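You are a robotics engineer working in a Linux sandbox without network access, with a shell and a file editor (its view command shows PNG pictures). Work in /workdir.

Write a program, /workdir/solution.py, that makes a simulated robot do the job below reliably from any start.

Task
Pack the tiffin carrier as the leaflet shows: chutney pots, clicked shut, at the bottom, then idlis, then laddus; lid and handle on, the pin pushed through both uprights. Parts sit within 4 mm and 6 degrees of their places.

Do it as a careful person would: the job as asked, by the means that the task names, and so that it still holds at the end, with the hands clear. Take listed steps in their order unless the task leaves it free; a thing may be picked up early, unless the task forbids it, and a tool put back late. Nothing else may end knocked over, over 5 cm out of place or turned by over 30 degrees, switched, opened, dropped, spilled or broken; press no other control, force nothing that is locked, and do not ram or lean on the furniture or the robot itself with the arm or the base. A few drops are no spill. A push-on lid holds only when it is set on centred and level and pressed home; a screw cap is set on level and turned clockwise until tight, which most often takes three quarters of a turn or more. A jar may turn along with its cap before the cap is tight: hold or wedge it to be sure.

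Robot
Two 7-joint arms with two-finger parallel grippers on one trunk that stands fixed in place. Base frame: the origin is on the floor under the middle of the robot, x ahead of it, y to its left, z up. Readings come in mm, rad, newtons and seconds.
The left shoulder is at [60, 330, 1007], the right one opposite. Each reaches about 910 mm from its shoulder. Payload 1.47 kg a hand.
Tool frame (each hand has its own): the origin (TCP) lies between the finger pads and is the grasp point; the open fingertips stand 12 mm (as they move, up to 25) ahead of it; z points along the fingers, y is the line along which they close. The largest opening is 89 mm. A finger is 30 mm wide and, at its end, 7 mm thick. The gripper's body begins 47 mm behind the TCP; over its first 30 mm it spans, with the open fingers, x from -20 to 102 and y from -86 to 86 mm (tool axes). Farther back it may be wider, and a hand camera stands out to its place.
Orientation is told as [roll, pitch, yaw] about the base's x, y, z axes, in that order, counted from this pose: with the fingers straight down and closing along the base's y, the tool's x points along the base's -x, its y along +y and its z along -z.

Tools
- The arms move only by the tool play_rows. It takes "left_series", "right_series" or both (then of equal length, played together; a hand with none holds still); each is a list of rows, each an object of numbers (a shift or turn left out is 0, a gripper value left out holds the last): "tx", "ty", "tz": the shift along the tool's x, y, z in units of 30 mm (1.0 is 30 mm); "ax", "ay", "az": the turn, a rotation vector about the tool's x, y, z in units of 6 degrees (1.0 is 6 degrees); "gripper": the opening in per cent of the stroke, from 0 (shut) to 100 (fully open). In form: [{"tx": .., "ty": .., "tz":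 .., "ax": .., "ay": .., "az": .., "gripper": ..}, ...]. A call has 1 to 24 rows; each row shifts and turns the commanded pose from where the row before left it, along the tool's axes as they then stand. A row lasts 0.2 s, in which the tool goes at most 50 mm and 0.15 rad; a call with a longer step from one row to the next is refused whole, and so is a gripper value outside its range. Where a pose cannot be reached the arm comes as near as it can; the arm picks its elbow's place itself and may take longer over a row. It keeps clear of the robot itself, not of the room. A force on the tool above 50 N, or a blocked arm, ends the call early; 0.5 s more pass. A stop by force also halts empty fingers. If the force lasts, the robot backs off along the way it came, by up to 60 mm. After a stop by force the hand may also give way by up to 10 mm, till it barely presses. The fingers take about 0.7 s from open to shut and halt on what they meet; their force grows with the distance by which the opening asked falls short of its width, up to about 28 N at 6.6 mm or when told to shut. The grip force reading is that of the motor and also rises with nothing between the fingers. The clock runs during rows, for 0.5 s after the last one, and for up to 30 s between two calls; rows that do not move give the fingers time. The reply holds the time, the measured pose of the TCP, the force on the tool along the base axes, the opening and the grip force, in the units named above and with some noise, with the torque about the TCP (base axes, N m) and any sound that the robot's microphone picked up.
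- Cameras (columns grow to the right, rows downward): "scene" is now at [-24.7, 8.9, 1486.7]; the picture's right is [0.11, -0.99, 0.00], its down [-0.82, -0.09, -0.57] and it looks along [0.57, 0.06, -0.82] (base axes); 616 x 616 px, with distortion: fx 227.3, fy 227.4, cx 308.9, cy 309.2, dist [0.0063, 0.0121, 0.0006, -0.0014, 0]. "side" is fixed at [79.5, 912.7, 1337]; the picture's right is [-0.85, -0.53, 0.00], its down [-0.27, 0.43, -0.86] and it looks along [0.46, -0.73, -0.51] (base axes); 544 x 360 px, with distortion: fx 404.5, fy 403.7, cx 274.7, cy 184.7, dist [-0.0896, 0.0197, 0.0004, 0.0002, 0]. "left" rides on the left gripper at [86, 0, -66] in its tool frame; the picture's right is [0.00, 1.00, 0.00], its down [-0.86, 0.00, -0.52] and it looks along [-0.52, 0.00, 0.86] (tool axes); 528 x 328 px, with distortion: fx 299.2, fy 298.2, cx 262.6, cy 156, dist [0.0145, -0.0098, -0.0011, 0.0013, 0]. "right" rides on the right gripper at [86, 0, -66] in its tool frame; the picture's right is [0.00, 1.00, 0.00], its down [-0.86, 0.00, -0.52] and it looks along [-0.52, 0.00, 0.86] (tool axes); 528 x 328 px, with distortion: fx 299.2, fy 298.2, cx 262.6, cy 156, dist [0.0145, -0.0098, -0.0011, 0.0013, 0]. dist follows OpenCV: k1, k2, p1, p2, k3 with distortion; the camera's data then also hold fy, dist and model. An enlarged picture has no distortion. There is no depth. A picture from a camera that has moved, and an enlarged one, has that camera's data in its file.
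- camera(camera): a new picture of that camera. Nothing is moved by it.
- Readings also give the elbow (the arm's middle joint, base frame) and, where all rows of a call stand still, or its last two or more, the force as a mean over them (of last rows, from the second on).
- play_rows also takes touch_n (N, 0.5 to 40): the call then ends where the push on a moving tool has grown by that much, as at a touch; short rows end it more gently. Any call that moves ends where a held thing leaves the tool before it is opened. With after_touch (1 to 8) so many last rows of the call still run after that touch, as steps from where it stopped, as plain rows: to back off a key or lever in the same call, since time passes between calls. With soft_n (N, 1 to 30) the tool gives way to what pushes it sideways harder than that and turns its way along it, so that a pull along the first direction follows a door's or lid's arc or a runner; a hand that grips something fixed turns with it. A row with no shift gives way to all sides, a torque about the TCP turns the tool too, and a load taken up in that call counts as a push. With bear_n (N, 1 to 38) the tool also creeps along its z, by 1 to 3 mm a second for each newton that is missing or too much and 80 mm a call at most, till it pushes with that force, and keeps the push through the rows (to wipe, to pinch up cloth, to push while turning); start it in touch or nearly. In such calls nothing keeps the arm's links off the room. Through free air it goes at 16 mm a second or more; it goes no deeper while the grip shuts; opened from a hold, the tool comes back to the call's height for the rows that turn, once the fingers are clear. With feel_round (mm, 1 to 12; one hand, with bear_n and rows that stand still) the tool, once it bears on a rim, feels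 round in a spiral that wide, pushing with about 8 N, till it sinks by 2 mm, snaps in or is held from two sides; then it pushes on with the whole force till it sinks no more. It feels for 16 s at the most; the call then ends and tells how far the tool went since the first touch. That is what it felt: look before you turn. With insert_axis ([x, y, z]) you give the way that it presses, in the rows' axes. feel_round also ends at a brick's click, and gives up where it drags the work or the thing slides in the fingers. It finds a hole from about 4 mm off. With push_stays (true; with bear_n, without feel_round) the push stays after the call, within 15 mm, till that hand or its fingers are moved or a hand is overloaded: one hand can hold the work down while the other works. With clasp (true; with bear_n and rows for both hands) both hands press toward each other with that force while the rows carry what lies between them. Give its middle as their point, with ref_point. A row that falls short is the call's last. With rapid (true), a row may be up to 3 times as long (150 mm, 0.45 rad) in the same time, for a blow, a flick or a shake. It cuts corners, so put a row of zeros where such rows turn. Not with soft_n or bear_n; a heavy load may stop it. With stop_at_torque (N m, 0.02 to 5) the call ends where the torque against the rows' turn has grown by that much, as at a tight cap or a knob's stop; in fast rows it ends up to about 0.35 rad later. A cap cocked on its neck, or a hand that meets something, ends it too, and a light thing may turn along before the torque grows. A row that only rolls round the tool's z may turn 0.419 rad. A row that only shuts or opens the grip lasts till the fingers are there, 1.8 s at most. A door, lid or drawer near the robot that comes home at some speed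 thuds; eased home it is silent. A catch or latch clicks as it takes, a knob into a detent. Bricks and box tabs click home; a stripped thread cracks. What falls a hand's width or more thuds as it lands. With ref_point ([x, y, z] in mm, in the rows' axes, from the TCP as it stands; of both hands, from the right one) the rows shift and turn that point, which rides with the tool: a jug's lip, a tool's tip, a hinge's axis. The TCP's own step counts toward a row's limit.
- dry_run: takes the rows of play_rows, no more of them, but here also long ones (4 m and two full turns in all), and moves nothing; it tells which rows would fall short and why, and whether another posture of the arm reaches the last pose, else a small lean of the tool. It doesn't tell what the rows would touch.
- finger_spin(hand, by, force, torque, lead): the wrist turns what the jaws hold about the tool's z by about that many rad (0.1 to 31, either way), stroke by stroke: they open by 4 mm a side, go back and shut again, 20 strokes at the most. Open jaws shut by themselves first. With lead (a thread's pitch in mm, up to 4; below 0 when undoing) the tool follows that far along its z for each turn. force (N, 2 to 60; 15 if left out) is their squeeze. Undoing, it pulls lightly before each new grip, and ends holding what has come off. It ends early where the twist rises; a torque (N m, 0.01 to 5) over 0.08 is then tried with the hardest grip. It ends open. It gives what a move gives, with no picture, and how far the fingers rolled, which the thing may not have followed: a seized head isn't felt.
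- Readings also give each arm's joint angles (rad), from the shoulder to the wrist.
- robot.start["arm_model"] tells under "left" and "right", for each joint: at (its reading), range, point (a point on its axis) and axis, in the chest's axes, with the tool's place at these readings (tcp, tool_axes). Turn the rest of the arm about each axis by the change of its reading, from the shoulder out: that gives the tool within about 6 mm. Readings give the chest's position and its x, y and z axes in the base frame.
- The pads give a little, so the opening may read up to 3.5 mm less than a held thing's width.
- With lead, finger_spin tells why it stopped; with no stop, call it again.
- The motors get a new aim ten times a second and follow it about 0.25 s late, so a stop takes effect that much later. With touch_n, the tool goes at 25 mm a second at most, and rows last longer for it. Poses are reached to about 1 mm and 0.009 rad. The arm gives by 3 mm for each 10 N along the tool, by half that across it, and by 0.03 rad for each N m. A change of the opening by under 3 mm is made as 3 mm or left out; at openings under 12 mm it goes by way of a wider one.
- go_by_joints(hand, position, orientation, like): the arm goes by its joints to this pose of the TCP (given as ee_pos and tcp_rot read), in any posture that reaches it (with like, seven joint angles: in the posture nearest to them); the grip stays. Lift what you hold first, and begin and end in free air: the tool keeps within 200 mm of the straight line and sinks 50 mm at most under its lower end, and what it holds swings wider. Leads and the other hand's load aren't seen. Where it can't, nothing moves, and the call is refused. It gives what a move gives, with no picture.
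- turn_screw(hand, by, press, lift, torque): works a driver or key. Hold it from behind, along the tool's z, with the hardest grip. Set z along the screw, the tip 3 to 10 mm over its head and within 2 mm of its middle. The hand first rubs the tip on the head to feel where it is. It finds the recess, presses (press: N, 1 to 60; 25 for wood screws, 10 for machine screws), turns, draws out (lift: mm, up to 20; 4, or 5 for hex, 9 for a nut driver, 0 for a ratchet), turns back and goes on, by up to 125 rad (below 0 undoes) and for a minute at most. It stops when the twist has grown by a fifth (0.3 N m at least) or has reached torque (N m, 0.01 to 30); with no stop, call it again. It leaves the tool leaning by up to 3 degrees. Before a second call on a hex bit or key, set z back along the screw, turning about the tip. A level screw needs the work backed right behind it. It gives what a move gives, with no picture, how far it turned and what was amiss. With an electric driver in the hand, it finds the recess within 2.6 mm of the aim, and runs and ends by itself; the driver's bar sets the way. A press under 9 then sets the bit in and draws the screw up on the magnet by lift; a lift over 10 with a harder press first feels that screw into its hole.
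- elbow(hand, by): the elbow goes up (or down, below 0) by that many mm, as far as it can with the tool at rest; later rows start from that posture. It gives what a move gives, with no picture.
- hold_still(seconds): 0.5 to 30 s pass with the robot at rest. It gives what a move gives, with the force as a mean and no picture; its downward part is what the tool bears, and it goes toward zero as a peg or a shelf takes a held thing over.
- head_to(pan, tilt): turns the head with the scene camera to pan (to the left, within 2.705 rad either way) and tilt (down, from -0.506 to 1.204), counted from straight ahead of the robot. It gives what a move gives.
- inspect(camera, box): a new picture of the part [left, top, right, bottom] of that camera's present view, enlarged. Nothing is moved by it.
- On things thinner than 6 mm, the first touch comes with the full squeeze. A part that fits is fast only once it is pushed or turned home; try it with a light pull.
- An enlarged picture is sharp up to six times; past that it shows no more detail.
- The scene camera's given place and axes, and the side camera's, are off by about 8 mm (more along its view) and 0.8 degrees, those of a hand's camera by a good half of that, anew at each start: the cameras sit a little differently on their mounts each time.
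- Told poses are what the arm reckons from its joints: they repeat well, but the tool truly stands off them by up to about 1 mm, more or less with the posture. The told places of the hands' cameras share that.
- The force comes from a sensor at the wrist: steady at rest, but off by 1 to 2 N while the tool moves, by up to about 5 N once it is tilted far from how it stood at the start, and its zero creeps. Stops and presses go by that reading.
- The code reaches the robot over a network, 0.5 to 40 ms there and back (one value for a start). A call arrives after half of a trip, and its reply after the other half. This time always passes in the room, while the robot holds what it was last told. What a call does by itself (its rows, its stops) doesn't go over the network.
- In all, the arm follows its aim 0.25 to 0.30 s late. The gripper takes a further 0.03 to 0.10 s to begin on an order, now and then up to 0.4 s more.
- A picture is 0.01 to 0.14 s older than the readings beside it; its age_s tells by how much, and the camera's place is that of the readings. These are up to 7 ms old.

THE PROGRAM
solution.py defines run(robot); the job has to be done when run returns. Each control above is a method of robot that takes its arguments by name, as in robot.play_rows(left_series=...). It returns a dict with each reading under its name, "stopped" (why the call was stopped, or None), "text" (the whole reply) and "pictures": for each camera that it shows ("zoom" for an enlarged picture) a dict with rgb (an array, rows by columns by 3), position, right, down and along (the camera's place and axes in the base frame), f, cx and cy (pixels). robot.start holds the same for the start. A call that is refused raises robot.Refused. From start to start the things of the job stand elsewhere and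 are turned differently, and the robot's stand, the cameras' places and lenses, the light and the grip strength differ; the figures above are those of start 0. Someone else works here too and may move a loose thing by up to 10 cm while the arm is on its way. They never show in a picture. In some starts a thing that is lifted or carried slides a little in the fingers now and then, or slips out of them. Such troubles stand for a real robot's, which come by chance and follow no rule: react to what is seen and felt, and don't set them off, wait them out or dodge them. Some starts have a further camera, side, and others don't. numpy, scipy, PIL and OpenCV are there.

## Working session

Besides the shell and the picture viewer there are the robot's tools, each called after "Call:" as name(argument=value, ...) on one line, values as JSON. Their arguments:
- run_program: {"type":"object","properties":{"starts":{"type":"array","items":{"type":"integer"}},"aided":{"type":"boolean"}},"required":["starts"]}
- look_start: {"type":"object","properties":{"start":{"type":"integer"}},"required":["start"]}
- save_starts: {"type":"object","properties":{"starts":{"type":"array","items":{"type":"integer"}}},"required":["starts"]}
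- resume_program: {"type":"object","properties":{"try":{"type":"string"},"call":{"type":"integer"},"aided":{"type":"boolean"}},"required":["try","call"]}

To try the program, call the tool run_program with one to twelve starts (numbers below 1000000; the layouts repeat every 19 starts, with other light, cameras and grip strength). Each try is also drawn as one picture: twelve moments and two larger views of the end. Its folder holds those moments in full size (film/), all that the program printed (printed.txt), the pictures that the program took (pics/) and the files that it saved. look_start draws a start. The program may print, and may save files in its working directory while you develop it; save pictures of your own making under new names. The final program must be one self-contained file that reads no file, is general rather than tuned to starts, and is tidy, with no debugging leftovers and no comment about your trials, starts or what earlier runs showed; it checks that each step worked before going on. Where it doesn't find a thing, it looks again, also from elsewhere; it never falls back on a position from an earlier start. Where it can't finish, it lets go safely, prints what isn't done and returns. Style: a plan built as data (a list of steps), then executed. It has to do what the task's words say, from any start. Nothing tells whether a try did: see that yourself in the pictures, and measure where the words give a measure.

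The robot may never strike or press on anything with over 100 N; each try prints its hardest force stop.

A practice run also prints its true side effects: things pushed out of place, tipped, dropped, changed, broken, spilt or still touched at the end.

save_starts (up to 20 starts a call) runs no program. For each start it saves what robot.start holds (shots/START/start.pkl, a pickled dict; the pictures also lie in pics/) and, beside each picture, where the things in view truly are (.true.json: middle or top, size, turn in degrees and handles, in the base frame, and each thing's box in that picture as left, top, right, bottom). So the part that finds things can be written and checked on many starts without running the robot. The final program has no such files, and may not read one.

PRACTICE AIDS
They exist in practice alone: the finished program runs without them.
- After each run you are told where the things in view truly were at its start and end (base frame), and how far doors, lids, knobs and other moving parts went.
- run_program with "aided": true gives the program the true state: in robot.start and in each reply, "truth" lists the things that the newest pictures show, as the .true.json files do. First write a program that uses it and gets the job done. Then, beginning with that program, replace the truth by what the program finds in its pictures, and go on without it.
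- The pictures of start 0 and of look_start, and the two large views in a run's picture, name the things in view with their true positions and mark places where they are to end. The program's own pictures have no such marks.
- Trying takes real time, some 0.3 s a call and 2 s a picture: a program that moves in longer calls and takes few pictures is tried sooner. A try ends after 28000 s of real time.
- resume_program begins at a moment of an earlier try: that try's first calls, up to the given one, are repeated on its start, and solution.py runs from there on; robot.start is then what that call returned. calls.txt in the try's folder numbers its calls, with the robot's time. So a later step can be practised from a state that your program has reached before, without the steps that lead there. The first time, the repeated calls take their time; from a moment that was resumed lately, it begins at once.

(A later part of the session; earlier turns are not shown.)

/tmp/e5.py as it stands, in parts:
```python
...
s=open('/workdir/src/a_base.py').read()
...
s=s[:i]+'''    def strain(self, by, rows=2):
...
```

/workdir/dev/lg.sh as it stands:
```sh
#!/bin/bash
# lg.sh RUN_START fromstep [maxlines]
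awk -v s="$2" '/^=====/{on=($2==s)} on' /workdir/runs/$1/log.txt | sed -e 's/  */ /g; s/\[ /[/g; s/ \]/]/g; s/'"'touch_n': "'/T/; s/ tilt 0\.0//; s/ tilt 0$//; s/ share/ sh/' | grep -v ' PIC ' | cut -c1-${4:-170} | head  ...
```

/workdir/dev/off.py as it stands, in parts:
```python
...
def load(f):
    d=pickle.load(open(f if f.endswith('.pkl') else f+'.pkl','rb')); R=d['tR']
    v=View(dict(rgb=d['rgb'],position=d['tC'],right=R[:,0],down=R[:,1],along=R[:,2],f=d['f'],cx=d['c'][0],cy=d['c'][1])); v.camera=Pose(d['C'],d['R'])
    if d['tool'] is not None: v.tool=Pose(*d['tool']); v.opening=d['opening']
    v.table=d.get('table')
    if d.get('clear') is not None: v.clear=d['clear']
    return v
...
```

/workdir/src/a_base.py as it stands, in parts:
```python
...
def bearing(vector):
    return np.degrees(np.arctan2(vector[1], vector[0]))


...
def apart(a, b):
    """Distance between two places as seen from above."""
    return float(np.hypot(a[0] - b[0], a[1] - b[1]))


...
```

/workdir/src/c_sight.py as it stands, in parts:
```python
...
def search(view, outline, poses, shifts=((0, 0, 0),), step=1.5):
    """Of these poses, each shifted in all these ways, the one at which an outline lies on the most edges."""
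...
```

```bash
cd /workdir; dev/lg.sh 035_start38 12 75 140 | grep -v 'fit upright'
```

```text
===== 12 pack idli 2 call 286 t 467.2 cpu 50
 plan idli [759.8 -162.1 743.8] ('right', array([178.1, 12. , 0.]), array([-61.8, 12. , 0.]), np.float64(8.9)) 2.0 s
287 play r 22 t 474.4 [754.4 -160.8 828.4] [178.5 11.9 0.3] F [-0.3 0.4 0.5] w 56.9 0.0 
 fit <lambda> [760.1 -162.1 743.8] yaw 106.1 d [0.2 0.1 0.] sup 0.99 sh 1.00 ERR idli [0.1 -0.1 -0.2] 0
289 play r 10 {T4.0} t 477.8 [755.4 -161.7 774.] [178. 12. 0.2] F [-0.3 0.1 0.3] w 56.9 0.1 
 short 0.6
290 play r 4 t 479.4 [755.4 -161.7 773.9] [177.9 12. -0.3] F [-0.2 -0.2 0.6] w 45.6 0.0 
291 hold [-0.1, -0.4, 0.0] 0.0 [-0.1, -0.3, 0.5] 0.1 
292 play r 1 t 481.4 [755.4 -161.7 773.9] [177.9 12. -0.3] F [-0.2 -0.4 0.5] w 53.4 0.1 
293 play r 4 t 483.0 [755.3 -161.7 774.1] [177.9 11.9 -0.3] F [0. -0.1 0.6] w 44.5 0.1 ['stopped in row 4 the held thing left the tool; the 
294 hold [0.1, -0.5, -0.1] 0.2 [-0.1, -0.1, 0.4] 1.0 
295 hold [0.0, -0.5, -0.1] 0.1 [-0.1, -0.3, 0.2] 1.3 
296 play r 1 t 486.0 [755.4 -161.7 774.2] [177.9 12. -0.3] F [-0.1 -0.2 0.5] w 52.6 0.2 
297 play r 4 t 487.6 [755.4 -161.7 774.3] [177.9 12. -0.3] F [-0.1 -0.1 0.5] w 44.5 2.0 
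298 hold [-0.1, -0.3, 0.0] 0.0 [-0.2, -0.2, 0.7] 1.3 
299 hold [0.0, -0.6, 0.2] 0.1 [-0.1, -0.2, 0.7] 1.0 
300 play r 1 t 490.6 [755.4 -161.7 774.3] [177.9 12. -0.3] F [0. -0.3 0.5] w 52.3 0.1 
301 play r 4 t 492.3 [755.2 -161.7 773.6] [177.9 11.9 -0.3] F [-0.2 0. 0.4] w 51.9 0.1 ['stopped in row 4 the held thing left the tool; the 
302 hold [0.1, -0.5, 0.1] 0.0 [0.0, 0.2, 0.7] 1.2 
303 hold [-0.2, -0.3, -0.1] 0.1 [-0.1, 0.2, 0.8] 1.0 
304 play r 1 t 495.7 [755.2 -161.6 773.8] [177.9 12. -0.3] F [-0.2 0.2 0.4] w 51.5 0.1 
!!! TROUBLE the fingers did not find the idli
305 play r 6 t 497.5 [754.9 -161.5 829.] [177.9 12. -0.3] F [0. -0.3 0.1] w 51.5 0.0 
306 play r 20 t 502.1 [380. -340. 1200.1] [119.8 0.1 0.1] F [-0.1 0.1 0.] w 51.5 0.2 
 fit rim [527.2 101.1 787.8] yaw -92.3 d [-0.1 -0.1 0.] sup 0.72 sh 0.38 ERR tin [-0.8 0.1 -0.2] 1
 plan idli [760.1 -161.5 743.8] ('right', array([178.1, 12. , 0.]), array([-64.3, 12. , 0.]), np.float64(8.9)) 1.6 s
310 play r 20 t 512.3 [754.9 -161. 828.2] [178.1 12. 0.] F [-0.3 0. 0.5] w 56.6 0.1 
 fit <lambda> [760.4 -161.7 743.8] yaw 106.1 d [-0.2 -0.2 0.] sup 0.88 sh 1.00 ERR idli [0.4 -0.7 -0.2] 0
312 play r 10 {T4.0} t 515.7 [754.9 -161.3 773.] [178. 12. -0.1] F [0. 0. 0.3] w 56.6 0.1 
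 short -0.4
313 play r 4 t 517.3 [754.9 -161.3 773.1] [178. 12. -0.1] F [0. 0. 0.4] w 45.6 0.1 
314 hold [0.2, -0.7, 0.0] 0.0 [0.0, 0.0, 0.4] 0.1 
315 play r 1 t 519.3 [754.9 -161.3 773.1] [178. 12. -0.1] F [0. -0.1 0.4] w 53.4 0.1 
316 play r 4 t 520.9 [754.9 -161.3 773.1] [178. 12. -0.1] F [-0.1 0. 0.5] w 44.5 0.1 
317 hold [0.5, -0.5, 0.0] 0.1 [0.0, 0.0, 0.4] 0.0 
318 play r 1 t 522.9 [754.9 -161.2 773.1] [178. 12. -0.1] F [-0.1 -0.1 0.5] w 52.3 0.0 
319 play r 4 t 524.5 [754.9 -161.3 773.1] [178. 12. -0.1] F [0. 0.1 0.4] w 44.1 0.6 
320 hold [0.3, -0.6, 0.2] 0.1 [0.0, 0.1, 0.5] 0.2 
321 play r 1 t 526.5 [754.9 -161.3 773.1] [178. 12. -0.1] F [-0.1 0.1 0.5] w 50.7 0.0 
322 play r 4 t 528.3 [754.9 -161.2 773.2] [178. 12. -0.1] F [0. 0.1 0.5] w 42.9 4.8 
323 hold [0.3, -0.5, -0.2] 0.1 [0.0, 0.2, 0.6] 4.6 
324 play r 5 t 530.9 [755. -161.1 828.5] [178. 12. -0.1] F [-0.3 -0.1 0.] w 42.9 4.7 
325 play r 24 t 536.4 [517. 123.2 961.3] [-64.4 11.8 -0.3] F [0. -0.9 0.4] w 42.9 4.8 
326 elbo r 0 {'hand': 'right', 'by': 100.0} t 537.6 [516.5 122.9 961.3] [-64.5 11.8 -0.3] F [-0.1 -0.1 0.2] w 42.9 4.8 ['right hand out of r
 held idli moved [4.9 0. -9.1] turn [0. -0. 0.] sure 0.74 ERR idli [3. -4.7 -6.2] -0 tilt 0 WAS idli [0.9 -0.4 2.9] -0
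 fit rim [528. 101.2 787.8] yaw -94.8 d [-0.2 0.1 0.] sup 0.69 sh 0.54 ERR tin [-0. 0.2 -0.2] -2
329 play r 4 t 539.2 [514.7 127.3 885.3] [-62.2 12. -0.2] F [0.4 -0.5 0.2] w 42.9 4.0 
 held idli moved [0. 0. 0.] turn [0. 0. 0.] sure 0.80 ERR idli [2.1 -4.2 -6.2] -0 tilt 0 WAS idli [2.1 -4.2 -6.2] -0
 fit rim [528.2 101.9 787.8] yaw -92.6 d [0.2 -0.4 0.] sup 0.61 sh 0.65 ERR tin [0.2 0.9 -0.2] 0
332 play r 1 t 540.3 [516.6 124.7 880.6] [-61.7 12. -0.1] F [-0.3 -0.3 0.3] w 42.9 4.9 
333 play r 12 {T2.5} t 542.3 [515.6 125.6 856.7] [-61.7 12. -0.1] F [0.4 -1.4 -0.2] w 42.9 4.9 ['stopped in row 7 ']
 short 25.9
334 play r 5 t 543.9 [514. 127.9 971.5] [-62.2 12.1 0.2] F [0.1 -0.4 -0.4] w 42.9 4.3 
 held idli moved [0. 0. 0.] turn [0. 0. 0.] sure 0.75 ERR idli [2.6 -4.5 -5.9] -0 tilt 1 WAS idli [2.6 -4.5 -5.9] -0 tilt 1
 fit rim [526.8 102.7 787.8] yaw -92.5 d [0.6 -0.2 0.] sup 0.71 sh 0.52 ERR tin [-0.2 -0.3 -0.2] -0
337 play r 5 t 545.8 [513.3 128.2 885.2] [-62.2 12.1 0.1] F [0. -0.2 0.2] w 42.9 4.5 
 held idli moved [0. 0. 0.] turn [0. 0. 0.] sure 0.81 ERR idli [3. -5.2 -6.2] -0 tilt 1 WAS idli [3. -5.2 -6.2] -0 tilt 1
 fit rim [527.4 103.7 787.8] yaw -92.3 d [0.1 -0. 0.] sup 0.58 sh 0.68 ERR tin [0.4 0.7 -0.2] -0
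340 play r 1 t 546.8 [514.4 126.6 880.2] [-61.7 12.1 0.1] F [-0.1 -0.4 -0.1] w 42.9 5.1 
341 play r 12 {T2.5} t 548.7 [515.2 126.4 860.6] [-61.8 12. 0.1] F [-0.2 -0.3 -0.1] w 42.5 4.6 ['stopped in row 6 ']
 short 29.8
342 play r 5 t 550.3 [513.3 128.8 971.6] [-61.4 12.3 -0.1] F [0.2 -0.3 -0.2] w 42.9 4.4 
 held idli moved [0.6 -0.4 -2.7] turn [0. 0. 0.] sure 0.81 ERR idli [1.8 -4.1 -3.6] 1 tilt 12 WAS idli [1.8 -3.4 -0.9] 1 tilt 12
 fit rim [526.6 103.1 787.8] yaw -91.8 d [0.2 -0. 0.] sup 0.69 sh 0.52 ERR tin [-0.4 0.1 -0.2] 0
345 play r 5 t 552.1 [513.2 128.6 888.1] [-62. 12.1 0.1] F [-0.3 -0.6 0.1] w 42.9 4.7 
 held idli moved [0. 0. 0.] turn [0. 0. 0.] sure 0.76 ERR idli [2.7 -4.5 -3.1] -0 tilt 12 WAS idli [2.7 -4.5 -3.1] -0 tilt 12
 fit rim [527.1 104. 787.8] yaw -92.5 d [0.5 -0.2 0.] sup 0.61 sh 0.68 ERR tin [0.1 1. -0.2] -0
348 play r 1 t 553.2 [515.7 126.9 883.7] [-61.5 12.1 0.2] F [-0.1 -0.8 0.6] w 42.9 4.6 
```

```bash
cd /workdir; cat dev/heldvw.py dev/vw.py; grep -n -B3 "held idli moved \[ 4.9\|held idli moved \[4.9" runs/035_start38/log.txt | cut -c1-80;  grep -n -B2 "held cap moved \[ *[45]\." runs/035_start43/log.txt | cut -c1-80; grep -n -B2 "held idli moved \[-0.6  0.1 -3.5" runs/035_start44/log.txt | cut -c1-80
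```

```text
exec(open('/workdir/dev/off.py').read())
ims=[]
for f in sys.argv[2:]:
    f='/workdir/runs/%s/v/%03d.pkl'%(f.split(':')[0],int(f.split(':')[1])); d=pickle.load(open(f,'rb')); a=d['args']; v=load(f); p=Pose(*a['out']) if sys.argv[1]=='out' else Pose(*a['pose'])
    im=show(v,[(OUTLINES[a['kind']],p)],1.15,min(3,220/np.percentile(v.rgb,97))); m=cv2.resize(v.clear,im.shape[1::-1],interpolation=0); im[cv2.morphologyEx(m,cv2.MORPH_GRADIENT,np.ones((2,2)))>0]=(255,0,255); ims.append(label(im,f[14:]))
sheet(ims,2)
exec(open('/workdir/dev/off.py').read())
# vw.py cols scale run:n run:n ...   (n with trailing r = raw)
ims=[]; run=None
for a in sys.argv[3:]:
    if ':' in a: run,a=a.split(':')
    raw=a.endswith('r'); f=f'/workdir/runs/{run}/v/{int(a.rstrip("r")):03d}.pkl'; v=load(f); d=pickle.load(open(f,'rb'))
    g=min(2.5,200/np.percentile(v.rgb,97)); k=float(sys.argv[2])
    im=draw(v,[] if raw else [P[::2] for P in d['fits'].values()],k,g)
    if not raw:
        m=cv2.resize(v.clear,im.shape[1::-1],interpolation=0); im[cv2.morphologyEx(m,cv2.MORPH_GRADIENT,np.ones((2,2)))>0]=(255,0,255)
    ims.append(label(im,run[-2:]+':'+a))
sheet(ims,int(sys.argv[1])); print(ims[0].shape)
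626-326 elbo r 0 {'hand': 'right', 'by': 100.0} t 537.6 [516.5 122.9 961.3] [-64
627-327 PIC right
628-327 PIC aim [-0.1 -0.  -0. ]
629:    held idli moved [ 4.9  0.  -9.1] turn [ 0. -0.  0.] sure 0.74 ERR idli [
309-163 PIC right
310-163 PIC aim [ 0.4  0.1 -0.3]
311:    held cap moved [ 4.  -0.1 -5.1] turn [ 0.  -2.2  0. ] sure 0.79  WAS 
--
403-218 PIC left
404-218 PIC aim [-0.2  0.5 -0.1]
405:    held cap moved [ 5.4  0.1 -4.5] turn [ 0.  -3.3 -0. ] sure 0.58  WAS 
622-335 PIC right
623-335 PIC aim [-0.  -0.1  0.5]
624:    held idli moved [-0.6  0.1 -3.5] turn [-0. -0.  0.] sure 0.90 ERR idli [
```

```bash
cd /workdir; python3 dev/heldvw.py pose 035_start38:327 035_start43:163 035_start43:218 035_start44:335; cp /tmp/a.png /tmp/b.png;  python3 dev/heldvw.py out 035_start38:327 035_start43:163 035_start43:218 035_start44:335
```

```text
(no output)
```

View /tmp/b.png

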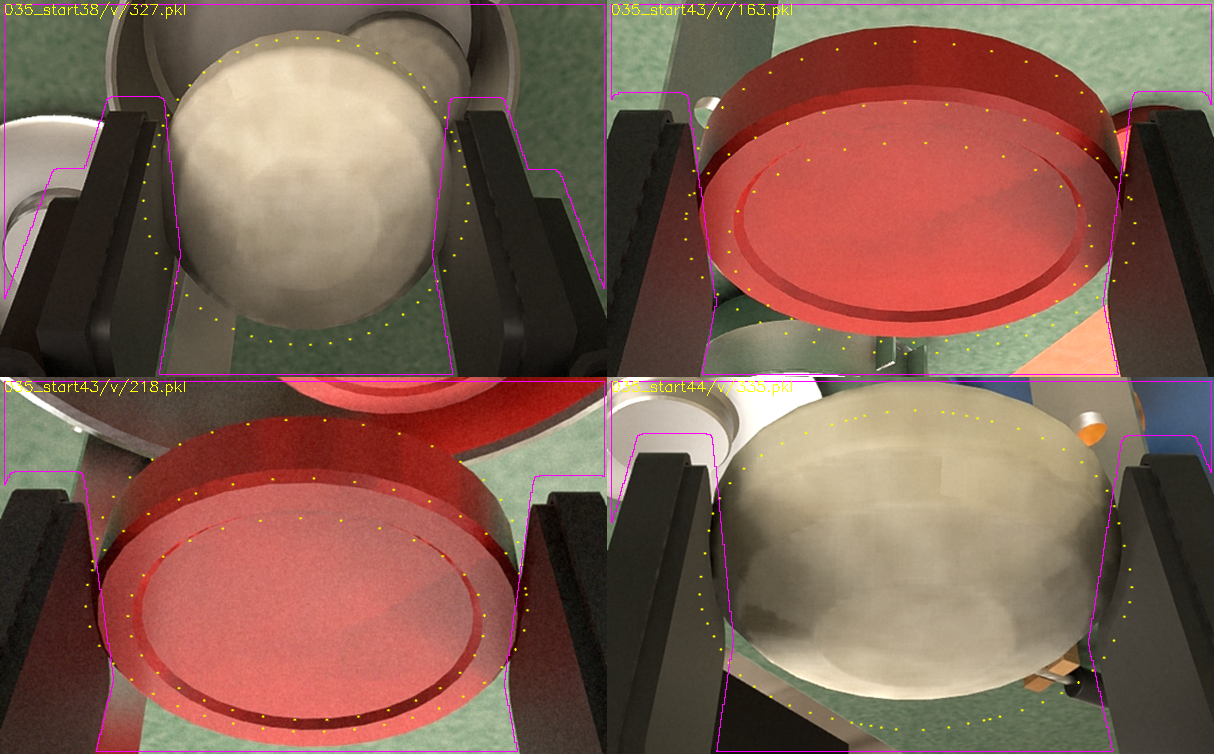

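View /tmp/a.png

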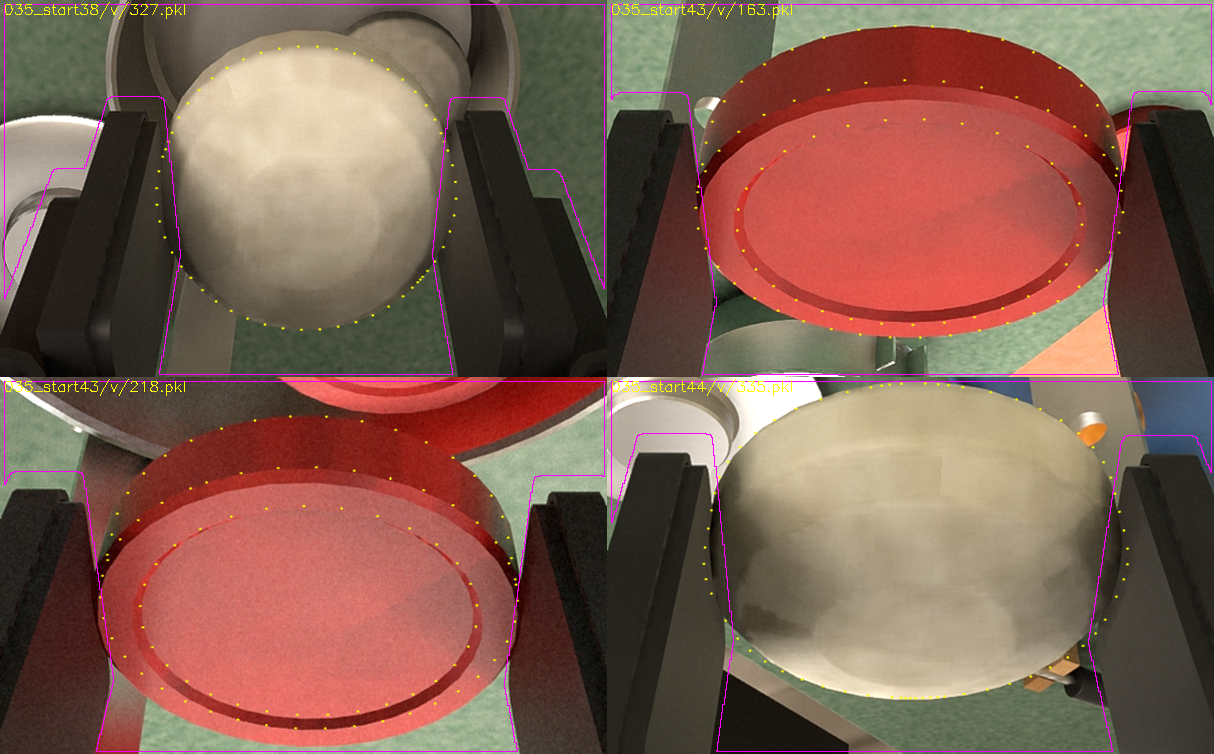

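```bash
cd /workdir; dev/lg.sh 035_start44 5 12 170; dev/lg.sh 035_start41 5 12 170;  dev/lg.sh 035_start38 6 60 140 | grep -v 'fit upright' | head -42
```

```text
===== 5 pack pot 3 call 138 t 225.6 cpu 34
 plan pot [362.3 141.4 740.] ('left', array([150., -12., 0.]), array([-125.9, -12. , 0.]), np.float64(7.4)) 2.0 s
139 play l 19 t 232.2 [367.4 138.8 831.5] [149.8 -12.4 -0.1] F [-0.2 -0.2 0.5] w 60.1 0.0 
 fit pot [366.2 141.4 740.] yaw 0.0 d [0.1 0. 0.] sup 0.71 sh 1.00 ERR pot [3.2 -1.6 -0.] 2
141 play l 10 {T4.0} t 235.7 [371.9 139.1 777.3] [149.8 -12.3 -0.1] F [-0.4 -0.3 0.3] w 60.1 0.1 
 short 0.9
142 play l 2 t 237.4 [372. 139.1 777.5] [149.8 -12.3 0.] F [0. -0.2 0.3] w 43.9 27.6 
143 play l 5 t 239.0 [370.9 139. 832.6] [149.8 -12.3 -0.1] F [-0.1 -0.5 -0.1] w 43.9 27.4 
144 play l 20 t 243.5 [551.5 21.6 970.3] [-126.1 -12.4 -0.1] F [0.1 -0.5 -0.4] w 43.9 27.6 
 held pot moved [3.4 -0. 0.] turn [0. -0. 0.] sure 0.65 ERR pot [0.2 -0.5 -0.1] 2 tilt 0 WAS pot [2.1 2.2 -0.1] 2
 fit rim [565. 40.2 744.] yaw 81.4 d [-0.7 0.8 0.] sup 0.78 sh 0.57 ERR tin [-0. 0.2 -0.] -2
 fit upright [564.5 42.4 740.] yaw -94.9 d [0. 0.3 0.] sup 0.67 sh 0.31 ERR frame [-0.5 0.4 -0.] 1
===== 5 pack pot 3 call 99 t 175.7 cpu 24
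 plan pot [495.3 394.6 739.4] ('left', array([-165., -12., 0.]), array([-119.6, -12. , 0.]), np.float64(8.0)) 2.1 s
100 play l 23 t 183.1 [501.2 395.7 831.4] [-165.1 -12. -0.2] F [0. -0.3 0.1] w 59.7 0.1 
 fit pot [496.4 396.3 739.4] yaw 0.0 d [-0.5 0.2 0.] sup 0.65 sh 1.00 ERR pot [1.4 0.3 -0.6] 41
102 play l 10 {T4.0} t 186.5 [502.2 397.5 776.3] [-165. -11.9 -0.2] F [-0.2 -0.1 0.1] w 59.7 0.0 
 short 0.5
103 play l 2 t 187.9 [502.3 397.7 776.5] [-165. -11.9 -0.3] F [-0.2 -0.2 0.2] w 43.5 27.4 
104 play l 5 t 189.4 [502.5 397.4 832.] [-165. -11.9 -0.2] F [-0.1 -0.3 -0.6] w 43.5 27.7 
105 play l 16 t 193.2 [482.8 102.4 970.] [-119.6 -11.8 -0.3] F [-0.3 -0.4 -0.3] w 43.5 28.2 
 held pot moved [2.5 0.2 0.] turn [-0. 0. 0.] sure 0.71 ERR pot [-0.6 -1.9 -0.2] 40 tilt 0 WAS pot [0.5 0.4 -0.2] 40
 fit rim [493. 123. 743.4] yaw -89.2 d [-0.1 0.1 0.] sup 0.83 sh 0.57 ERR tin [0. -1. -0.6] -0
 fit upright [491.9 124.1 739.4] yaw -88.7 d [0.1 -0.1 0.] sup 0.45 sh 0.29 ERR frame [-0.1 -0.9 -0.6] 1
===== 6 click on cap 1 call 114 t 194.0 cpu 27
 plan cap [771.7 67.3 739.8] ('left', array([165., 12., 0.]), array([179., 12., 0.]), np.float64(18.8)) 1.8 s
115 play l 24 t 201.4 [768.8 68. 835.3] [164.9 11.8 -0.3] F [0. -0.6 0.7] w 64.0 0.0 
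116 play l 1 t 202.2 [771.2 68.3 822.3] [165. 12.1 0.2] F [-0.1 -0.4 0.6] w 64.0 0.0 
 fit cap [771.5 68.3 739.8] yaw 0.0 d [-0.2 -0. 0.] sup 0.98 sh 1.00 
118 play l 10 {T4.0} t 205.6 [769.6 68.4 765.4] [165. 11.9 0.1] F [0.3 -0.3 -0.1] w 64.0 0.1 
 short -0.6
119 play l 2 t 207.3 [770. 68.3 766.4] [165. 12.1 0.] F [0.9 -0.6 1.7] w 49.5 27.7 
120 play l 5 t 208.9 [769.8 68.3 821.2] [165. 12. 0.1] F [-0.1 -0.4 -0.1] w 49.5 27.9 
121 play l 12 t 211.9 [623.5 38. 958.2] [178.7 11.8 -0.1] F [0. -0.3 -0.6] w 49.5 28.1 
 held cap moved [-0.4 0. 0.] turn [0. -0. -0.] sure 0.91 WAS 
 fit rim [595.2 38.3 743.8] yaw 87.3 d [0.1 0.2 0.] sup 0.80 sh 0.64 ERR tin [0.2 -0.7 -0.2] -2
124 play l 5 t 213.8 [623.7 37.4 854.] [179.1 12.4 -0.1] F [0.3 -0.2 0.1] w 49.5 28.3 
 held cap moved [0. 0. 0.] turn [0. 0. 0.] sure 0.88 WAS 
 fit rim [595.2 38.5 743.8] yaw 87.3 d [0. 0.2 0.] sup 0.87 sh 0.68 ERR tin [0.2 -0.5 -0.2] -2
 fit pot [625.4 37.9 747.8] yaw 59.1 d [0.6 -0.2 0.] sup 0.73 sh 0.43 ERR pot [0.4 -0.1 -0.2] -30
128 play l 1 t 215.1 [621.9 38.4 851.4] [179.2 12.2 -0.1] F [1.8 0.2 1.2] w 49.5 27.8 
129 play l 1 t 215.8 [620.3 38. 849.3] [178.7 11.8 0.] F [3.4 -0.7 2.5] w 49.5 28.1 
130 play l 14 {T4.0} t 216.9 [618.4 37.4 845.2] [178.6 12.1 -0.1] F [-0.1 -0.1 -0.4] w 49.5 28.6 ['stopped in row 2 ']
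 short 45.8
131 play l 5 t 218.5 [624. 38.7 961.1] [179.2 11.8 0.1] F [0.1 -0.2 -0.5] w 49.5 27.9 
 held cap moved [-0. -0. 0.] turn [0. -0. 0.] sure 0.91 WAS 
 fit rim [590.1 37.9 743.8] yaw 87.3 d [-0. 0.3 0.] sup 0.80 sh 0.62 ERR tin [0.1 -0.1 -0.2] -1
134 play l 5 t 220.4 [619. 36.9 855.] [178.7 12.2 0.] F [0.1 0. -0.1] w 49.5 28.1 
 held cap moved [0. -0. 0.] turn [0. 0. -0.] sure 0.87 WAS 
 fit rim [590.1 38.1 743.8] yaw 86.4 d [0. 0.2 0.] sup 0.84 sh 0.68 ERR tin [0.1 0.1 -0.2] -2
 fit pot [619.8 37.7 747.8] yaw 58.3 d [-0. 0.2 0.] sup 0.75 sh 0.47 ERR pot [-0.2 0.7 -0.2] -30
138 play l 1 t 221.6 [616.9 38.1 851.6] [178.3 12. 0.1] F [2.9 -0.3 1.9] w 49.5 28.3 
139 play l 1 t 222.4 [614.5 38.1 848.5] [178.3 12. 0.1] F [3. -0.1 1.5] w 49.5 27.0 
140 play l 14 {T4.0} t 223.8 [613.9 37.5 839.] [178.1 11.9 0.] F [-0.2 0. -0.2] w 49.5 27.9 ['stopped in row 3 ']
 short 39.6
141 play l 6 t 225.6 [616.2 37.3 959.7] [178.1 12.4 -0.1] F [-0.3 0. -0.4] w 49.5 27.7 
 held cap moved [-0. -0. 0.] turn [-0. 0. 0.] sure 0.93 WAS 
 fit rim [584.8 37.5 743.8] yaw 86.4 d [-0.8 -0.1 0.] sup 0.80 sh 0.63 ERR tin [-0.2 -0.5 -0.2] -1
144 play l 5 t 227.5 [612.2 37.3 854.1] [178.1 12.5 0.] F [-0.2 0.1 -0.3] w 49.5 27.9 
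 held cap moved [0. 0. 0.] turn [0. 0. 0.] sure 0.86 WAS 
 fit rim [584.9 38.4 743.8] yaw 86.1 d [-0.4 -0.1 0.] sup 0.83 sh 0.68 ERR tin [-0.1 0.4 -0.2] -1
 fit pot [614. 36.9 747.8] yaw 57.9 d [-0. 0.1 0.] sup 0.78 sh 0.48 ERR pot [0. -0.1 -0.2] -30
148 play l 1 t 228.7 [609.8 37.6 850.7] [178.1 11.8 0.] F [2.3 0.1 1.9] w 49.5 27.5 
149 play l 14 {T4.0} t 229.9 [608.9 37.4 845.7] [178.1 11.9 0.] F [2. -0.4 -0.8] w 49.5 28.0 ['stopped in row 2 ']
 short 46.3
!!! TROUBLE the cap does not go down into its place
```

```bash
cd /workdir; for d in runs/034* runs/035*; do echo -n "$d: "; awk '/^=====/{s=$2} (s==6||s==7||s==8) && /heard: snap/{for(i=1;i<=NF;i++) if($i=="w") printf "%s:w%s ", s, $(i+1)} (s==6||s==7||s==8) && /short/{printf "(%s) ", $2}' $d/log.txt; echo; done; dev/lg.sh 035_start41 8 70 130 | grep -v 'fit upright' | sed -n '1,34p'; dev/lg.sh 035_start40 8 8 150
```

```text
runs/034_start19: 
runs/035_start38: (-0.6) (45.8) (39.6) (46.3) (0.0) (-0.1) (0.6) 6:w48.4 (0.6) (0.6) 7:w49.1 (0.3) (1.0) 8:w49.9 
runs/035_start39: (0.0) (0.8) 6:w48.3 (0.8) (0.5) 7:w48.3 (0.3) (0.8) 8:w48.3 
runs/035_start40: (0.5) (0.7) (0.7) 6:w0.0 (0.1) (0.7) 7:w49.7 (0.6) (0.2) (0.7) 8:w48.3 
runs/035_start41: (-1.0) (0.4) 6:w49.6 (0.2) (1.0) (2.4) 7:w0.0 (0.0) (5.5) (4.5) (7.6) (7.5) (7.2) (7.7) (7.1) (7.5) (13.4) (12.2) (1.7) (-0.4) (1.4) 8:w49.9 
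runs/035_start42: (-0.0) (0.9) (0.7) 6:w0.0 (0.1) (0.8) 7:w49.7 (0.6) (0.9) 8:w48.2 
runs/035_start43: (0.6) (0.9) (0.9) 6:w0.0 (0.4) (2.5) (5.4) (-0.1) (13.2) (5.2) (5.5) (5.2) (5.5) (5.4) (5.4) (5.4) 7:w49.7 (5.4) (5.5) (5.2) (5.3) (5.2) (5.3) (5.3) (-2.4) (0.4) (9.6) (9.7) (9.7) (0.3) (0.4) (9.6) (9.7) (9.5) (0.1) (0.0) (9.5) (9.6) (9.4) (0.1) 
runs/035_start44: (-0.2) (-0.3) (0.8) 6:w50.2 (-0.7) (0.9) (1.7) 7:w0.0 (0.9) (0.6) 8:w48.5 
runs/035_start45: 
===== 8 click on cap 3 call 178 t 301.5 cpu 32
 plan cap [538.9 554.2 739.4] ('left', array([-150., -12., 0.]), array([-120.1, -12. , 0.]), np.float64(14.3)) 1.6 s
179 play l 24 t 308.7 [537.9 555. 858.] [-149.9 -12.2 0.2] F [0. -0.6 0.2] w 63.2 0.0 
180 play l 2 t 309.7 [540.2 554.9 821.] [-149.8 -11.8 -0.2] F [-0.2 -0.8 0.2] w 63.2 0.1 
 fit cap [536.4 553.4 739.4] yaw 0.0 d [-0.4 -0.3 0.] sup 0.97 sh 1.00 
182 play l 10 {T4.0} t 313.1 [538. 554.1 765.5] [-149.8 -11.8 -0.2] F [-0.5 -0.7 -0.1] w 62.9 0.1 
 short 0.0
183 play l 2 t 314.5 [537.8 554.7 765.9] [-149.8 -11.7 -0.1] F [-0.3 -0.7 -0.1] w 49.3 27.6 
184 play l 5 t 316.0 [538.1 554.2 821.] [-149.8 -11.7 -0.1] F [-0.3 -0.4 -0.1] w 49.3 27.5 
185 play l 20 t 320.6 [481. 102.8 959.8] [-120. -11.5 0.] F [-0.6 -0.6 0.1] w 49.3 27.6 
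 held cap moved [0.2 0.1 0.] turn [0. -0. 0.] sure 0.89 WAS 
 fit rim [494.5 128.1 743.4] yaw -89.6 d [-0.2 0.5 0.] sup 0.92 sh 0.55 ERR tin [0.5 -0.9 -0.6] 1
188 play l 5 t 322.6 [480.3 105.4 854.6] [-119.9 -11.5 0.] F [-0.4 -0.4 -0.3] w 49.3 27.4 
 held cap moved [-0.1 0. 0.] turn [-0. 0. 0.] sure 0.82 WAS 
 fit rim [495. 128.9 743.4] yaw -89.6 d [0. 0.2 0.] sup 0.87 sh 0.57 ERR tin [1. -0.1 -0.6] 1
 fit pot [480.4 104. 747.4] yaw 44.9 d [-0. 0. 0.] sup 0.79 sh 0.85 ERR pot [0.4 -1. -0.6] 42
192 play l 1 t 323.8 [482.5 108.7 849.4] [-119.9 -11.8 -0.4] F [-0.5 -0.7 0.1] w 49.3 27.2 
193 play l 14 {T4.0} t 326.7 [481.4 105.7 804.4] [-119.9 -11.8 -0.4] F [-0.2 -0.4 0.2] w 48.7 27.0 ['stopped in row 9 ']
 short 5.5
194 play l 1 t 327.4 [481.7 105.9 810.9] [-119.9 -11.8 -0.4] F [-0.1 -0.4 -0.2] w 48.7 27.4 
195 play l 1 t 328.2 [481.6 104.5 811.2] [-119.9 -11.5 0.] F [0. 2. 0.6] w 48.7 27.3 
196 play l 8 {T4.0} t 329.7 [481.5 104.2 803.4] [-119.9 -11.6 0.1] F [-0.1 1.2 0.7] w 48.7 27.3 ['stopped in row 5 ']
 short 4.5
197 play l 1 t 330.5 [480.9 103.9 808.2] [-119.9 -11.6 -0.1] F [-0.9 1.2 -0.5] w 48.7 27.1 
198 play l 1 t 331.3 [480.9 106.8 809.7] [-119.9 -11.6 0.1] F [-0.1 -0.5 0.2] w 48.7 27.7 
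199 play l 8 {T4.0} t 332.3 [481.1 107. 806.5] [-119.8 -11.9 -0.3] F [-0.3 -0.3 0.3] w 48.7 26.7 ['stopped in row 3 ']
 short 7.6
200 play l 1 t 333.1 [481.3 106.9 811.9] [-119.8 -11.9 -0.2] F [-0.3 -0.6 -0.2] w 48.7 26.7 
201 play l 1 t 333.9 [482.3 104.5 812.3] [-120. -11.6 0.2] F [-0.4 -0.3 0.3] w 48.7 26.2 
202 play l 8 {T4.0} t 335.0 [483.2 104.7 806.4] [-119.9 -11.6 0.2] F [0.1 -0.4 0.3] w 48.7 26.9 ['stopped in row 2 ']
 short 7.5
203 play l 1 t 335.8 [482.5 105.2 812.4] [-120. -11.6 0.2] F [-0.1 -0.5 -0.3] w 48.7 27.2 
204 play l 1 t 336.5 [480. 106.6 812.3] [-119.9 -11.9 -0.2] F [0. -0.6 -0.2] w 48.7 26.6 
205 play l 8 {T4.0} t 337.7 [480.1 107.4 806.1] [-119.9 -11.9 -0.3] F [-0.3 -0.3 0.7] w 48.7 26.1 ['stopped in row 3 ']
===== 8 click on cap 3 call 175 t 289.1 cpu 32
 plan cap [479.1 416.4 740.1] ('left', array([-165., -12., 0.]), array([-120.5, -12. , 0.]), np.float64(8.9)) 1.7 s
176 play l 24 t 296.4 [486.1 418.1 821.1] [-165.1 -11.8 -0.2] F [0.6 0.2 -0.3] w 63.7 0.0 
 fit cap [478.9 416. 740.1] yaw 0.0 d [-0.2 -0.3 0.] sup 0.97 sh 1.00 
178 play l 10 {T4.0} t 299.8 [486.4 417.6 766.8] [-165.1 -11.8 -0.1] F [0.5 0.3 0.3] w 63.7 0.1 
 short 0.6
179 play l 2 t 301.1 [485.9 417.7 766.9] [-165.2 -11.7 0.] F [0.7 -0.2 0.8] w 0.0 20.8 
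!!! TROUBLE the fingers did not close on the cap
```

```bash
cd /workdir; cat > /tmp/w.py <<'E'
exec(open('/workdir/dev/off.py').read())
import re
W=pickle.load(open('/workdir/dev/worlds.pkl','rb')); W={k%19:v for k,v in W.items()}
for f in sorted(glob.glob('/workdir/runs/*/state01.pkl')): W.setdefault(int(re.search(r'start(\d+)',f)[1])%19,pickle.load(open(f,'rb')))
for n in sorted(W):
    d=W[n]; T=sorted([(p[1],a,p[0]) for a,p,R,b in d['things'] if a not in('leaflet','tray')])
    print(n,'wall %.0f'%(d['top'][:,1].min()+5),'x %.0f..%.0f'%(d['top'][:,0].min(),d['top'][:,0].max()),' '.join('%s(%.0f,%.0f)'%(a,x,y) for y,a,x in T[:4]),'| frame',[p[:2].round() for a,p,R,b in d['things'] if a=='frame'][0],'| left',' '.join('%s(%.0f,%.0f)'%(a,x,y) for y,a,x in T[-1:]))
E
python3 /tmp/w.py; dev/lg.sh 035_start41 18 22 150
```

```text
0 wall -535 x 352..996 handle(455,-384) pin(514,-304) laddu(711,-252) idli(782,-236) | frame [633.  66.] | left tin(531,516)
1 wall -487 x 396..996 handle(566,-284) pin(454,-251) laddu(717,-200) idli(790,-195) | frame [676. 116.] | left tin(785,506)
2 wall -487 x 352..996 pin(504,-326) handle(652,-275) idli(719,-159) laddu(647,-157) | frame [705. 133.] | left tin(461,561)
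3 wall -487 x 208..904 handle(508,-294) pin(245,-209) laddu(559,-186) idli(631,-186) | frame [493. 124.] | left tin(321,561)
4 wall -583 x 400..996 handle(641,-420) pin(515,-352) idli(714,-273) laddu(641,-266) | frame [703.  23.] | left tin(727,453)
5 wall -583 x 304..996 pin(378,-344) laddu(604,-304) handle(443,-288) idli(675,-285) | frame [625.  24.] | left tin(603,439)
6 wall -583 x 256..956 pin(404,-348) handle(693,-310) idli(569,-247) laddu(496,-238) | frame [563.  42.] | left tin(440,414)
7 wall -535 x 256..956 pin(339,-297) handle(427,-237) idli(627,-226) laddu(554,-224) | frame [619. 103.] | left tin(633,500)
8 wall -487 x 352..996 handle(601,-235) idli(768,-196) laddu(696,-188) pin(406,-179) | frame [733. 138.] | left tin(774,513)
11 wall -587 x 352..996 pin(406,-362) idli(705,-313) handle(522,-308) laddu(637,-290) | frame [739.  14.] | left tin(523,458)
13 wall -487 x 400..996 handle(643,-299) pin(461,-230) laddu(665,-168) idli(737,-167) | frame [708. 138.] | left tin(782,550)
15 wall -639 x 248..952 handle(442,-469) pin(383,-397) idli(568,-316) laddu(496,-304) | frame [610. -27.] | left tin(331,360)
16 wall -531 x 400..996 handle(681,-354) pin(448,-314) laddu(660,-220) idli(732,-218) | frame [670.  78.] | left tin(704,478)
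17 wall -587 x 256..956 pin(404,-390) laddu(595,-295) idli(664,-270) handle(283,-266) | frame [586.  37.] | left tin(682,435)
===== 18 put the lid on call 434 t 687.3 cpu 62
 plan lid [349.6 2.2 739.4] ('left', array([-150., 0., 0.]), array([44.6, 0. , 0.]), np.float64(1.3)) 0.5 s
435 play r 16 t 691.8 [379.8 -340.6 1199.3] [-119.9 -0.1 0.1] F [0.1 1.3 0.6] w 39.1 0.0 
436 play l 24 t 697.2 [474.9 160. 1016.] [74.4 0.2 0.1] F [-0.3 -0.3 -0.3] w 60.0 0.0 
437 play l 5 t 698.7 [492.3 126.9 983.] [44.7 -0.3 0.1] F [-0.1 -0.6 -0.2] w 60.0 0.1 
 fit rim [494.3 126.6 831.4] yaw -90.6 d [0.3 0.1 0.] sup 0.91 sh 1.00 ERR tin [1.3 -0.4 -0.6] 0
 fit upright [495.4 127.2 739.4] yaw -90.1 d [1.4 0.1 0.] sup 0.65 sh 0.96 ERR frame [1.4 0.2 -0.6] 1
439 play l 24 t 704.2 [351.9 3.7 957.4] [-152.5 0. -0.1] F [0.2 -0.3 0.3] w 64.1 0.0 
440 play l 7 t 706.2 [349.9 1.2 828.7] [-150.1 -0.1 -0.1] F [-0.1 -0.6 -0.3] w 64.1 0.0 
 fit lid [349. 1.3 739.4] yaw 0.0 d [-0. 0.2 0.] sup 0.58 sh 1.00 ERR lid [0. -0.7 -0.6] 3
442 play l 10 {T4.0} t 709.5 [349.9 1.2 773.5] [-150.1 0. -0.1] F [-0.1 -0.4 -0.2] w 64.1 0.1 
 short -0.3
443 play l 2 t 710.9 [349.9 1.1 773.7] [-150.1 0. -0.1] F [0. -0.4 -0.2] w 47.3 28.3 
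444 play l 5 t 712.5 [349.2 1.1 828.6] [-150.1 0. 0.] F [-0.1 -0.4 -1.4] w 47.3 27.5 
445 play l 24 t 717.8 [456.4 94. 967.3] [88.7 0.1 0.] F [-0.4 -0.7 -1.1] w 47.3 27.8 
446 play l 7 t 719.8 [495.3 126.5 966.2] [45. 0. -0.2] F [-0.6 -0.5 -0.9] w 47.3 28.2 
 held lid moved [0.4 -0.2 0.] turn [-0. -0.9 -0.] sure 0.51 ERR lid [1.3 0.1 -0.1] 3 tilt 0 WAS lid [0.9 -0. -0.1] 3
 fit rim [494.2 126.9 831.4] yaw -90.4 d [0.4 -0.1 0.] sup 0.82 sh 0.31 ERR tin [1.2 -0.1 -0.6] 1
 fit upright [495.7 127.5 739.4] yaw -90.4 d [0.3 -0.1 0.] sup 0.66 sh 0.50 ERR frame [1.7 0.5 -0.6] 1
449 play l 1 t 720.8 [495.6 127.8 967.1] [44.5 0.7 -0.3] F [-0.3 -0.5 -0.8] w 47.3 27.9 
450 play l 14 {T4.0} t 724.8 [495.1 126.8 909.] [44.5 0.4 -0.3] F [-0.7 -0.4 -0.2] w 47.3 28.0 ['stopped in row 13 ']
 short 0.3
```

```bash
cd /workdir; cat > /tmp/s.py <<'E'
exec(open('/workdir/dev/off.py').read())
d=pickle.load(open(f'/workdir/runs/{sys.argv[1]}/v/{int(sys.argv[2]):03d}.pkl','rb'))
T=[t for t in d['world'] if t[3]]; c=[t for t in T if t[0]=='tin'][-1][1]
for k,p,R,b in T: print(k,p,'r %.1f az %.1f'%(apart(p,c),bearing(p-c)))
C=[t[1] for t in T if t[0]=='cap']; P=[t[1] for t in T if t[0]=='pot']
print([[round(apart(a,b),1) for a in C] for b in P])
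E
python3 /tmp/s.py 035_start41 191; dev/lg.sh 035_start41 7 40 130 | tail -22 | cut -c1-125; dev/lg.sh 035_start40 8 14 130 | tail -3; python3 dev/vw.py 2 1.15 035_start41:191 190 176 035_start44:140
```

```text
tin [495.  128.9 743.4] r 0.0 az 0.0
frame [493.9 130.4 739.4] r 1.9 az 126.4
cap [480.5 154.2 772.4] r 29.1 az 119.8
cap [525.4 127.9 772.4] r 30.5 az -1.9
pot [480.5 104.  747.4] r 28.8 az -120.2
pot [480.5 154.2 747.4] r 29.2 az 119.8
pot [527.  128.  747.4] r 32.0 az -1.6
[[50.2, 50.9], [0.1, 52.1], [53.4, 1.6]]
157 play l 1 t 268.7 [485.4 140.9 848.5] [119.9 -7.7 -0.2] F [0.1 -0.8 0.2] w 49.9 27.8 
158 play l 14 {T4.0} t 272.3 [483.3 143.6 799.2] [120. -7.7 -0.2] F [-0.2 -0.4 0.8] w 49.9 27.7 ['stopped in row 13 ']
 short 1.0
159 play l 4 t 273.6 [483. 143.4 799.] [120. -7.5 -0.4] F [-0.1 0.2 8.5] w 49.9 28.4 
160 play l 4 t 275.0 [482.9 143.4 798.8] [120. -7.2 -0.5] F [-0.1 -0.6 16.4] w 49.9 27.9 
161 play l 4 t 276.4 [482.8 143.3 798.7] [120.1 -7.4 -0.5] F [0.6 -0.3 17.8] w 49.9 27.6 
162 play l 4 t 277.7 [482.7 143.3 796.8] [120. -7.3 -0.5] F [0.5 -1.3 18.3] w 49.9 28.0 
163 play l 4 t 279.1 [482.1 143.5 795.4] [120.1 -7.3 -0.6] F [1.4 -1. 18.] w 49.9 27.6 
164 play l 4 t 280.4 [482.2 143.7 791.7] [120.1 -7.4 -0.5] F [0.5 -0.2 17.8] w 49.6 27.7 
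165 play l 7 t 282.4 [483. 143.7 792.3] [120. -8. 0.1] F [-0.2 -0.3 0.5] w 49.6 27.1 
166 play l 2 t 283.6 [483. 143.6 792.2] [120. -8. 0.1] F [-0.1 -0.4 0.2] w 52.8 0.0 
167 play l 5 t 285.1 [482.7 142.9 847.8] [120. -8. 0.1] F [-0.2 -0.5 -0.1] w 52.8 0.0 
168 play l 11 t 287.9 [476.4 154.3 861.5] [120. -8.1 -0.2] F [-0.1 -0.4 -0.1] w 0.0 21.8 
169 play l 14 {T4.0} t 291.3 [476.5 154.8 809.2] [120. -8.1 -0.2] F [0.1 -0.3 0.9] w 0.0 21.9 ['stopped in row 11 ']
 short 2.4
170 play l 4 t 292.7 [476.4 154.6 808.7] [120.1 -7.7 -0.4] F [-0.1 0.1 8.1] w 0.0 22.4 
171 play l 4 t 294.1 [476. 154.8 808.2] [120.1 -7.2 -0.6] F [-0.2 -0.6 14.7] w 0.0 21.8 
172 play l 4 t 295.4 [475.8 154.6 807.8] [120.1 -7. -0.8] F [0.1 -0.3 17.3] w 0.0 21.8 
173 play l 4 t 296.8 [475.4 154.9 807.3] [120.1 -7. -0.9] F [1.2 -0.7 18.5] w 0.0 21.8 ['heard: snap']
174 play l 7 t 298.8 [476.2 154.7 808.4] [120. -8.1 -0.2] F [0.1 -0.7 0.] w 0.0 21.9 
175 play l 5 t 300.3 [476.4 154.6 864.3] [120. -8. -0.2] F [-0.6 -0.7 0.2] w 0.0 21.8 
176 play l 1 t 301.5 [476. 154. 864.2] [119.9 -8. -0.1] F [-1.4 -2.3 -0.1] w 60.0 0.0 
 fit upright [607.3 102.5 740.1] yaw -90.0 d [1.5 -1.6 0.] sup 0.65 sh 0.45 ERR frame [0.3 -0.5 0.1] 0
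 plan cap [492.1 354. 740.1] ('left', array([180., -12., 0.]), array([-120., -12., 0.]), np.float64(9.0)) 1.8 s
185 play l 17 t 318.1 [499.2 353.9 821.4] [179.9 -12.3 0.1] F [0.6 0.2 -0.1] w 63.3 0.1 Traceback (most recent call last):
  File "/workdir/dev/vw.py", line 6, in <module>
    raw=a.endswith('r'); f=f'/workdir/runs/{run}/v/{int(a.rstrip("r")):03d}.pkl'; v=load(f); d=pickle.load(open(f,'rb'))
                                                                                    ~~~~^^^
  File "<string>", line 4, in load
FileNotFoundError: [Errno 2] No such file or directory: '/workdir/runs/035_start41/v/176.pkl'
```

View /tmp/a.png

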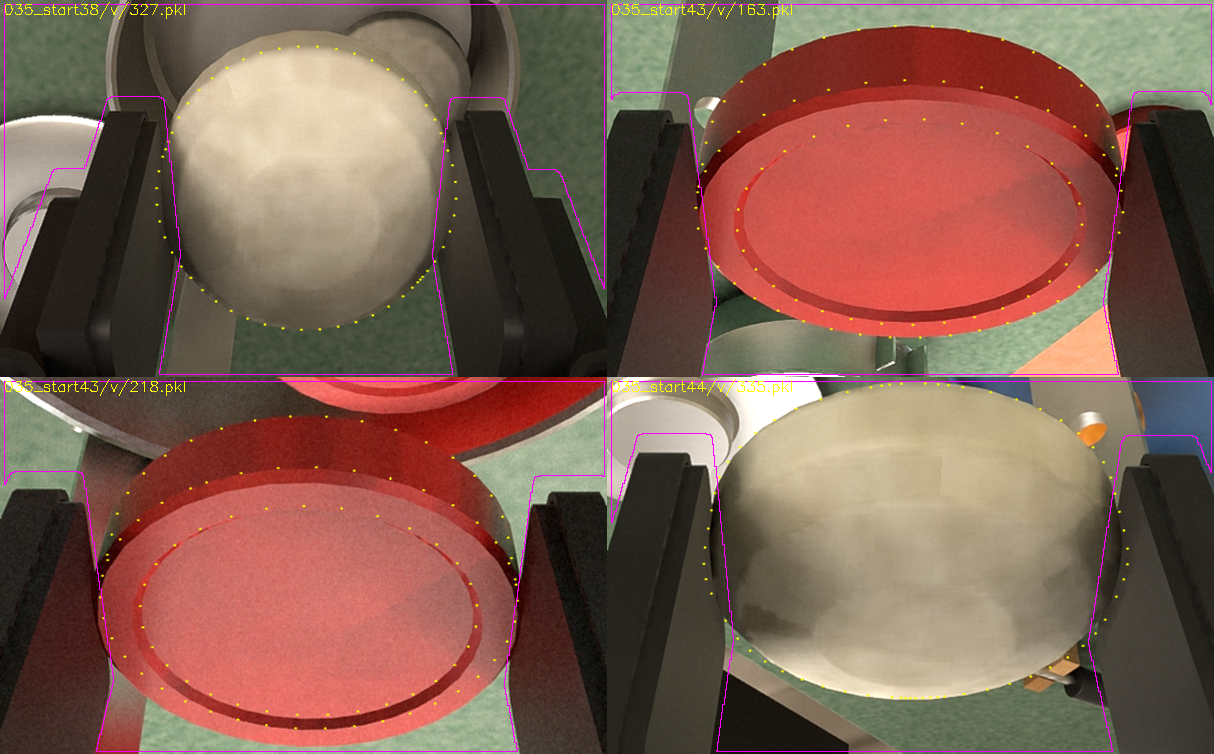

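```bash
cd /workdir; python3 dev/vw.py 2 1.15 035_start41:191 190 177 035_start44:140
```

```text
(377, 607, 3)
```

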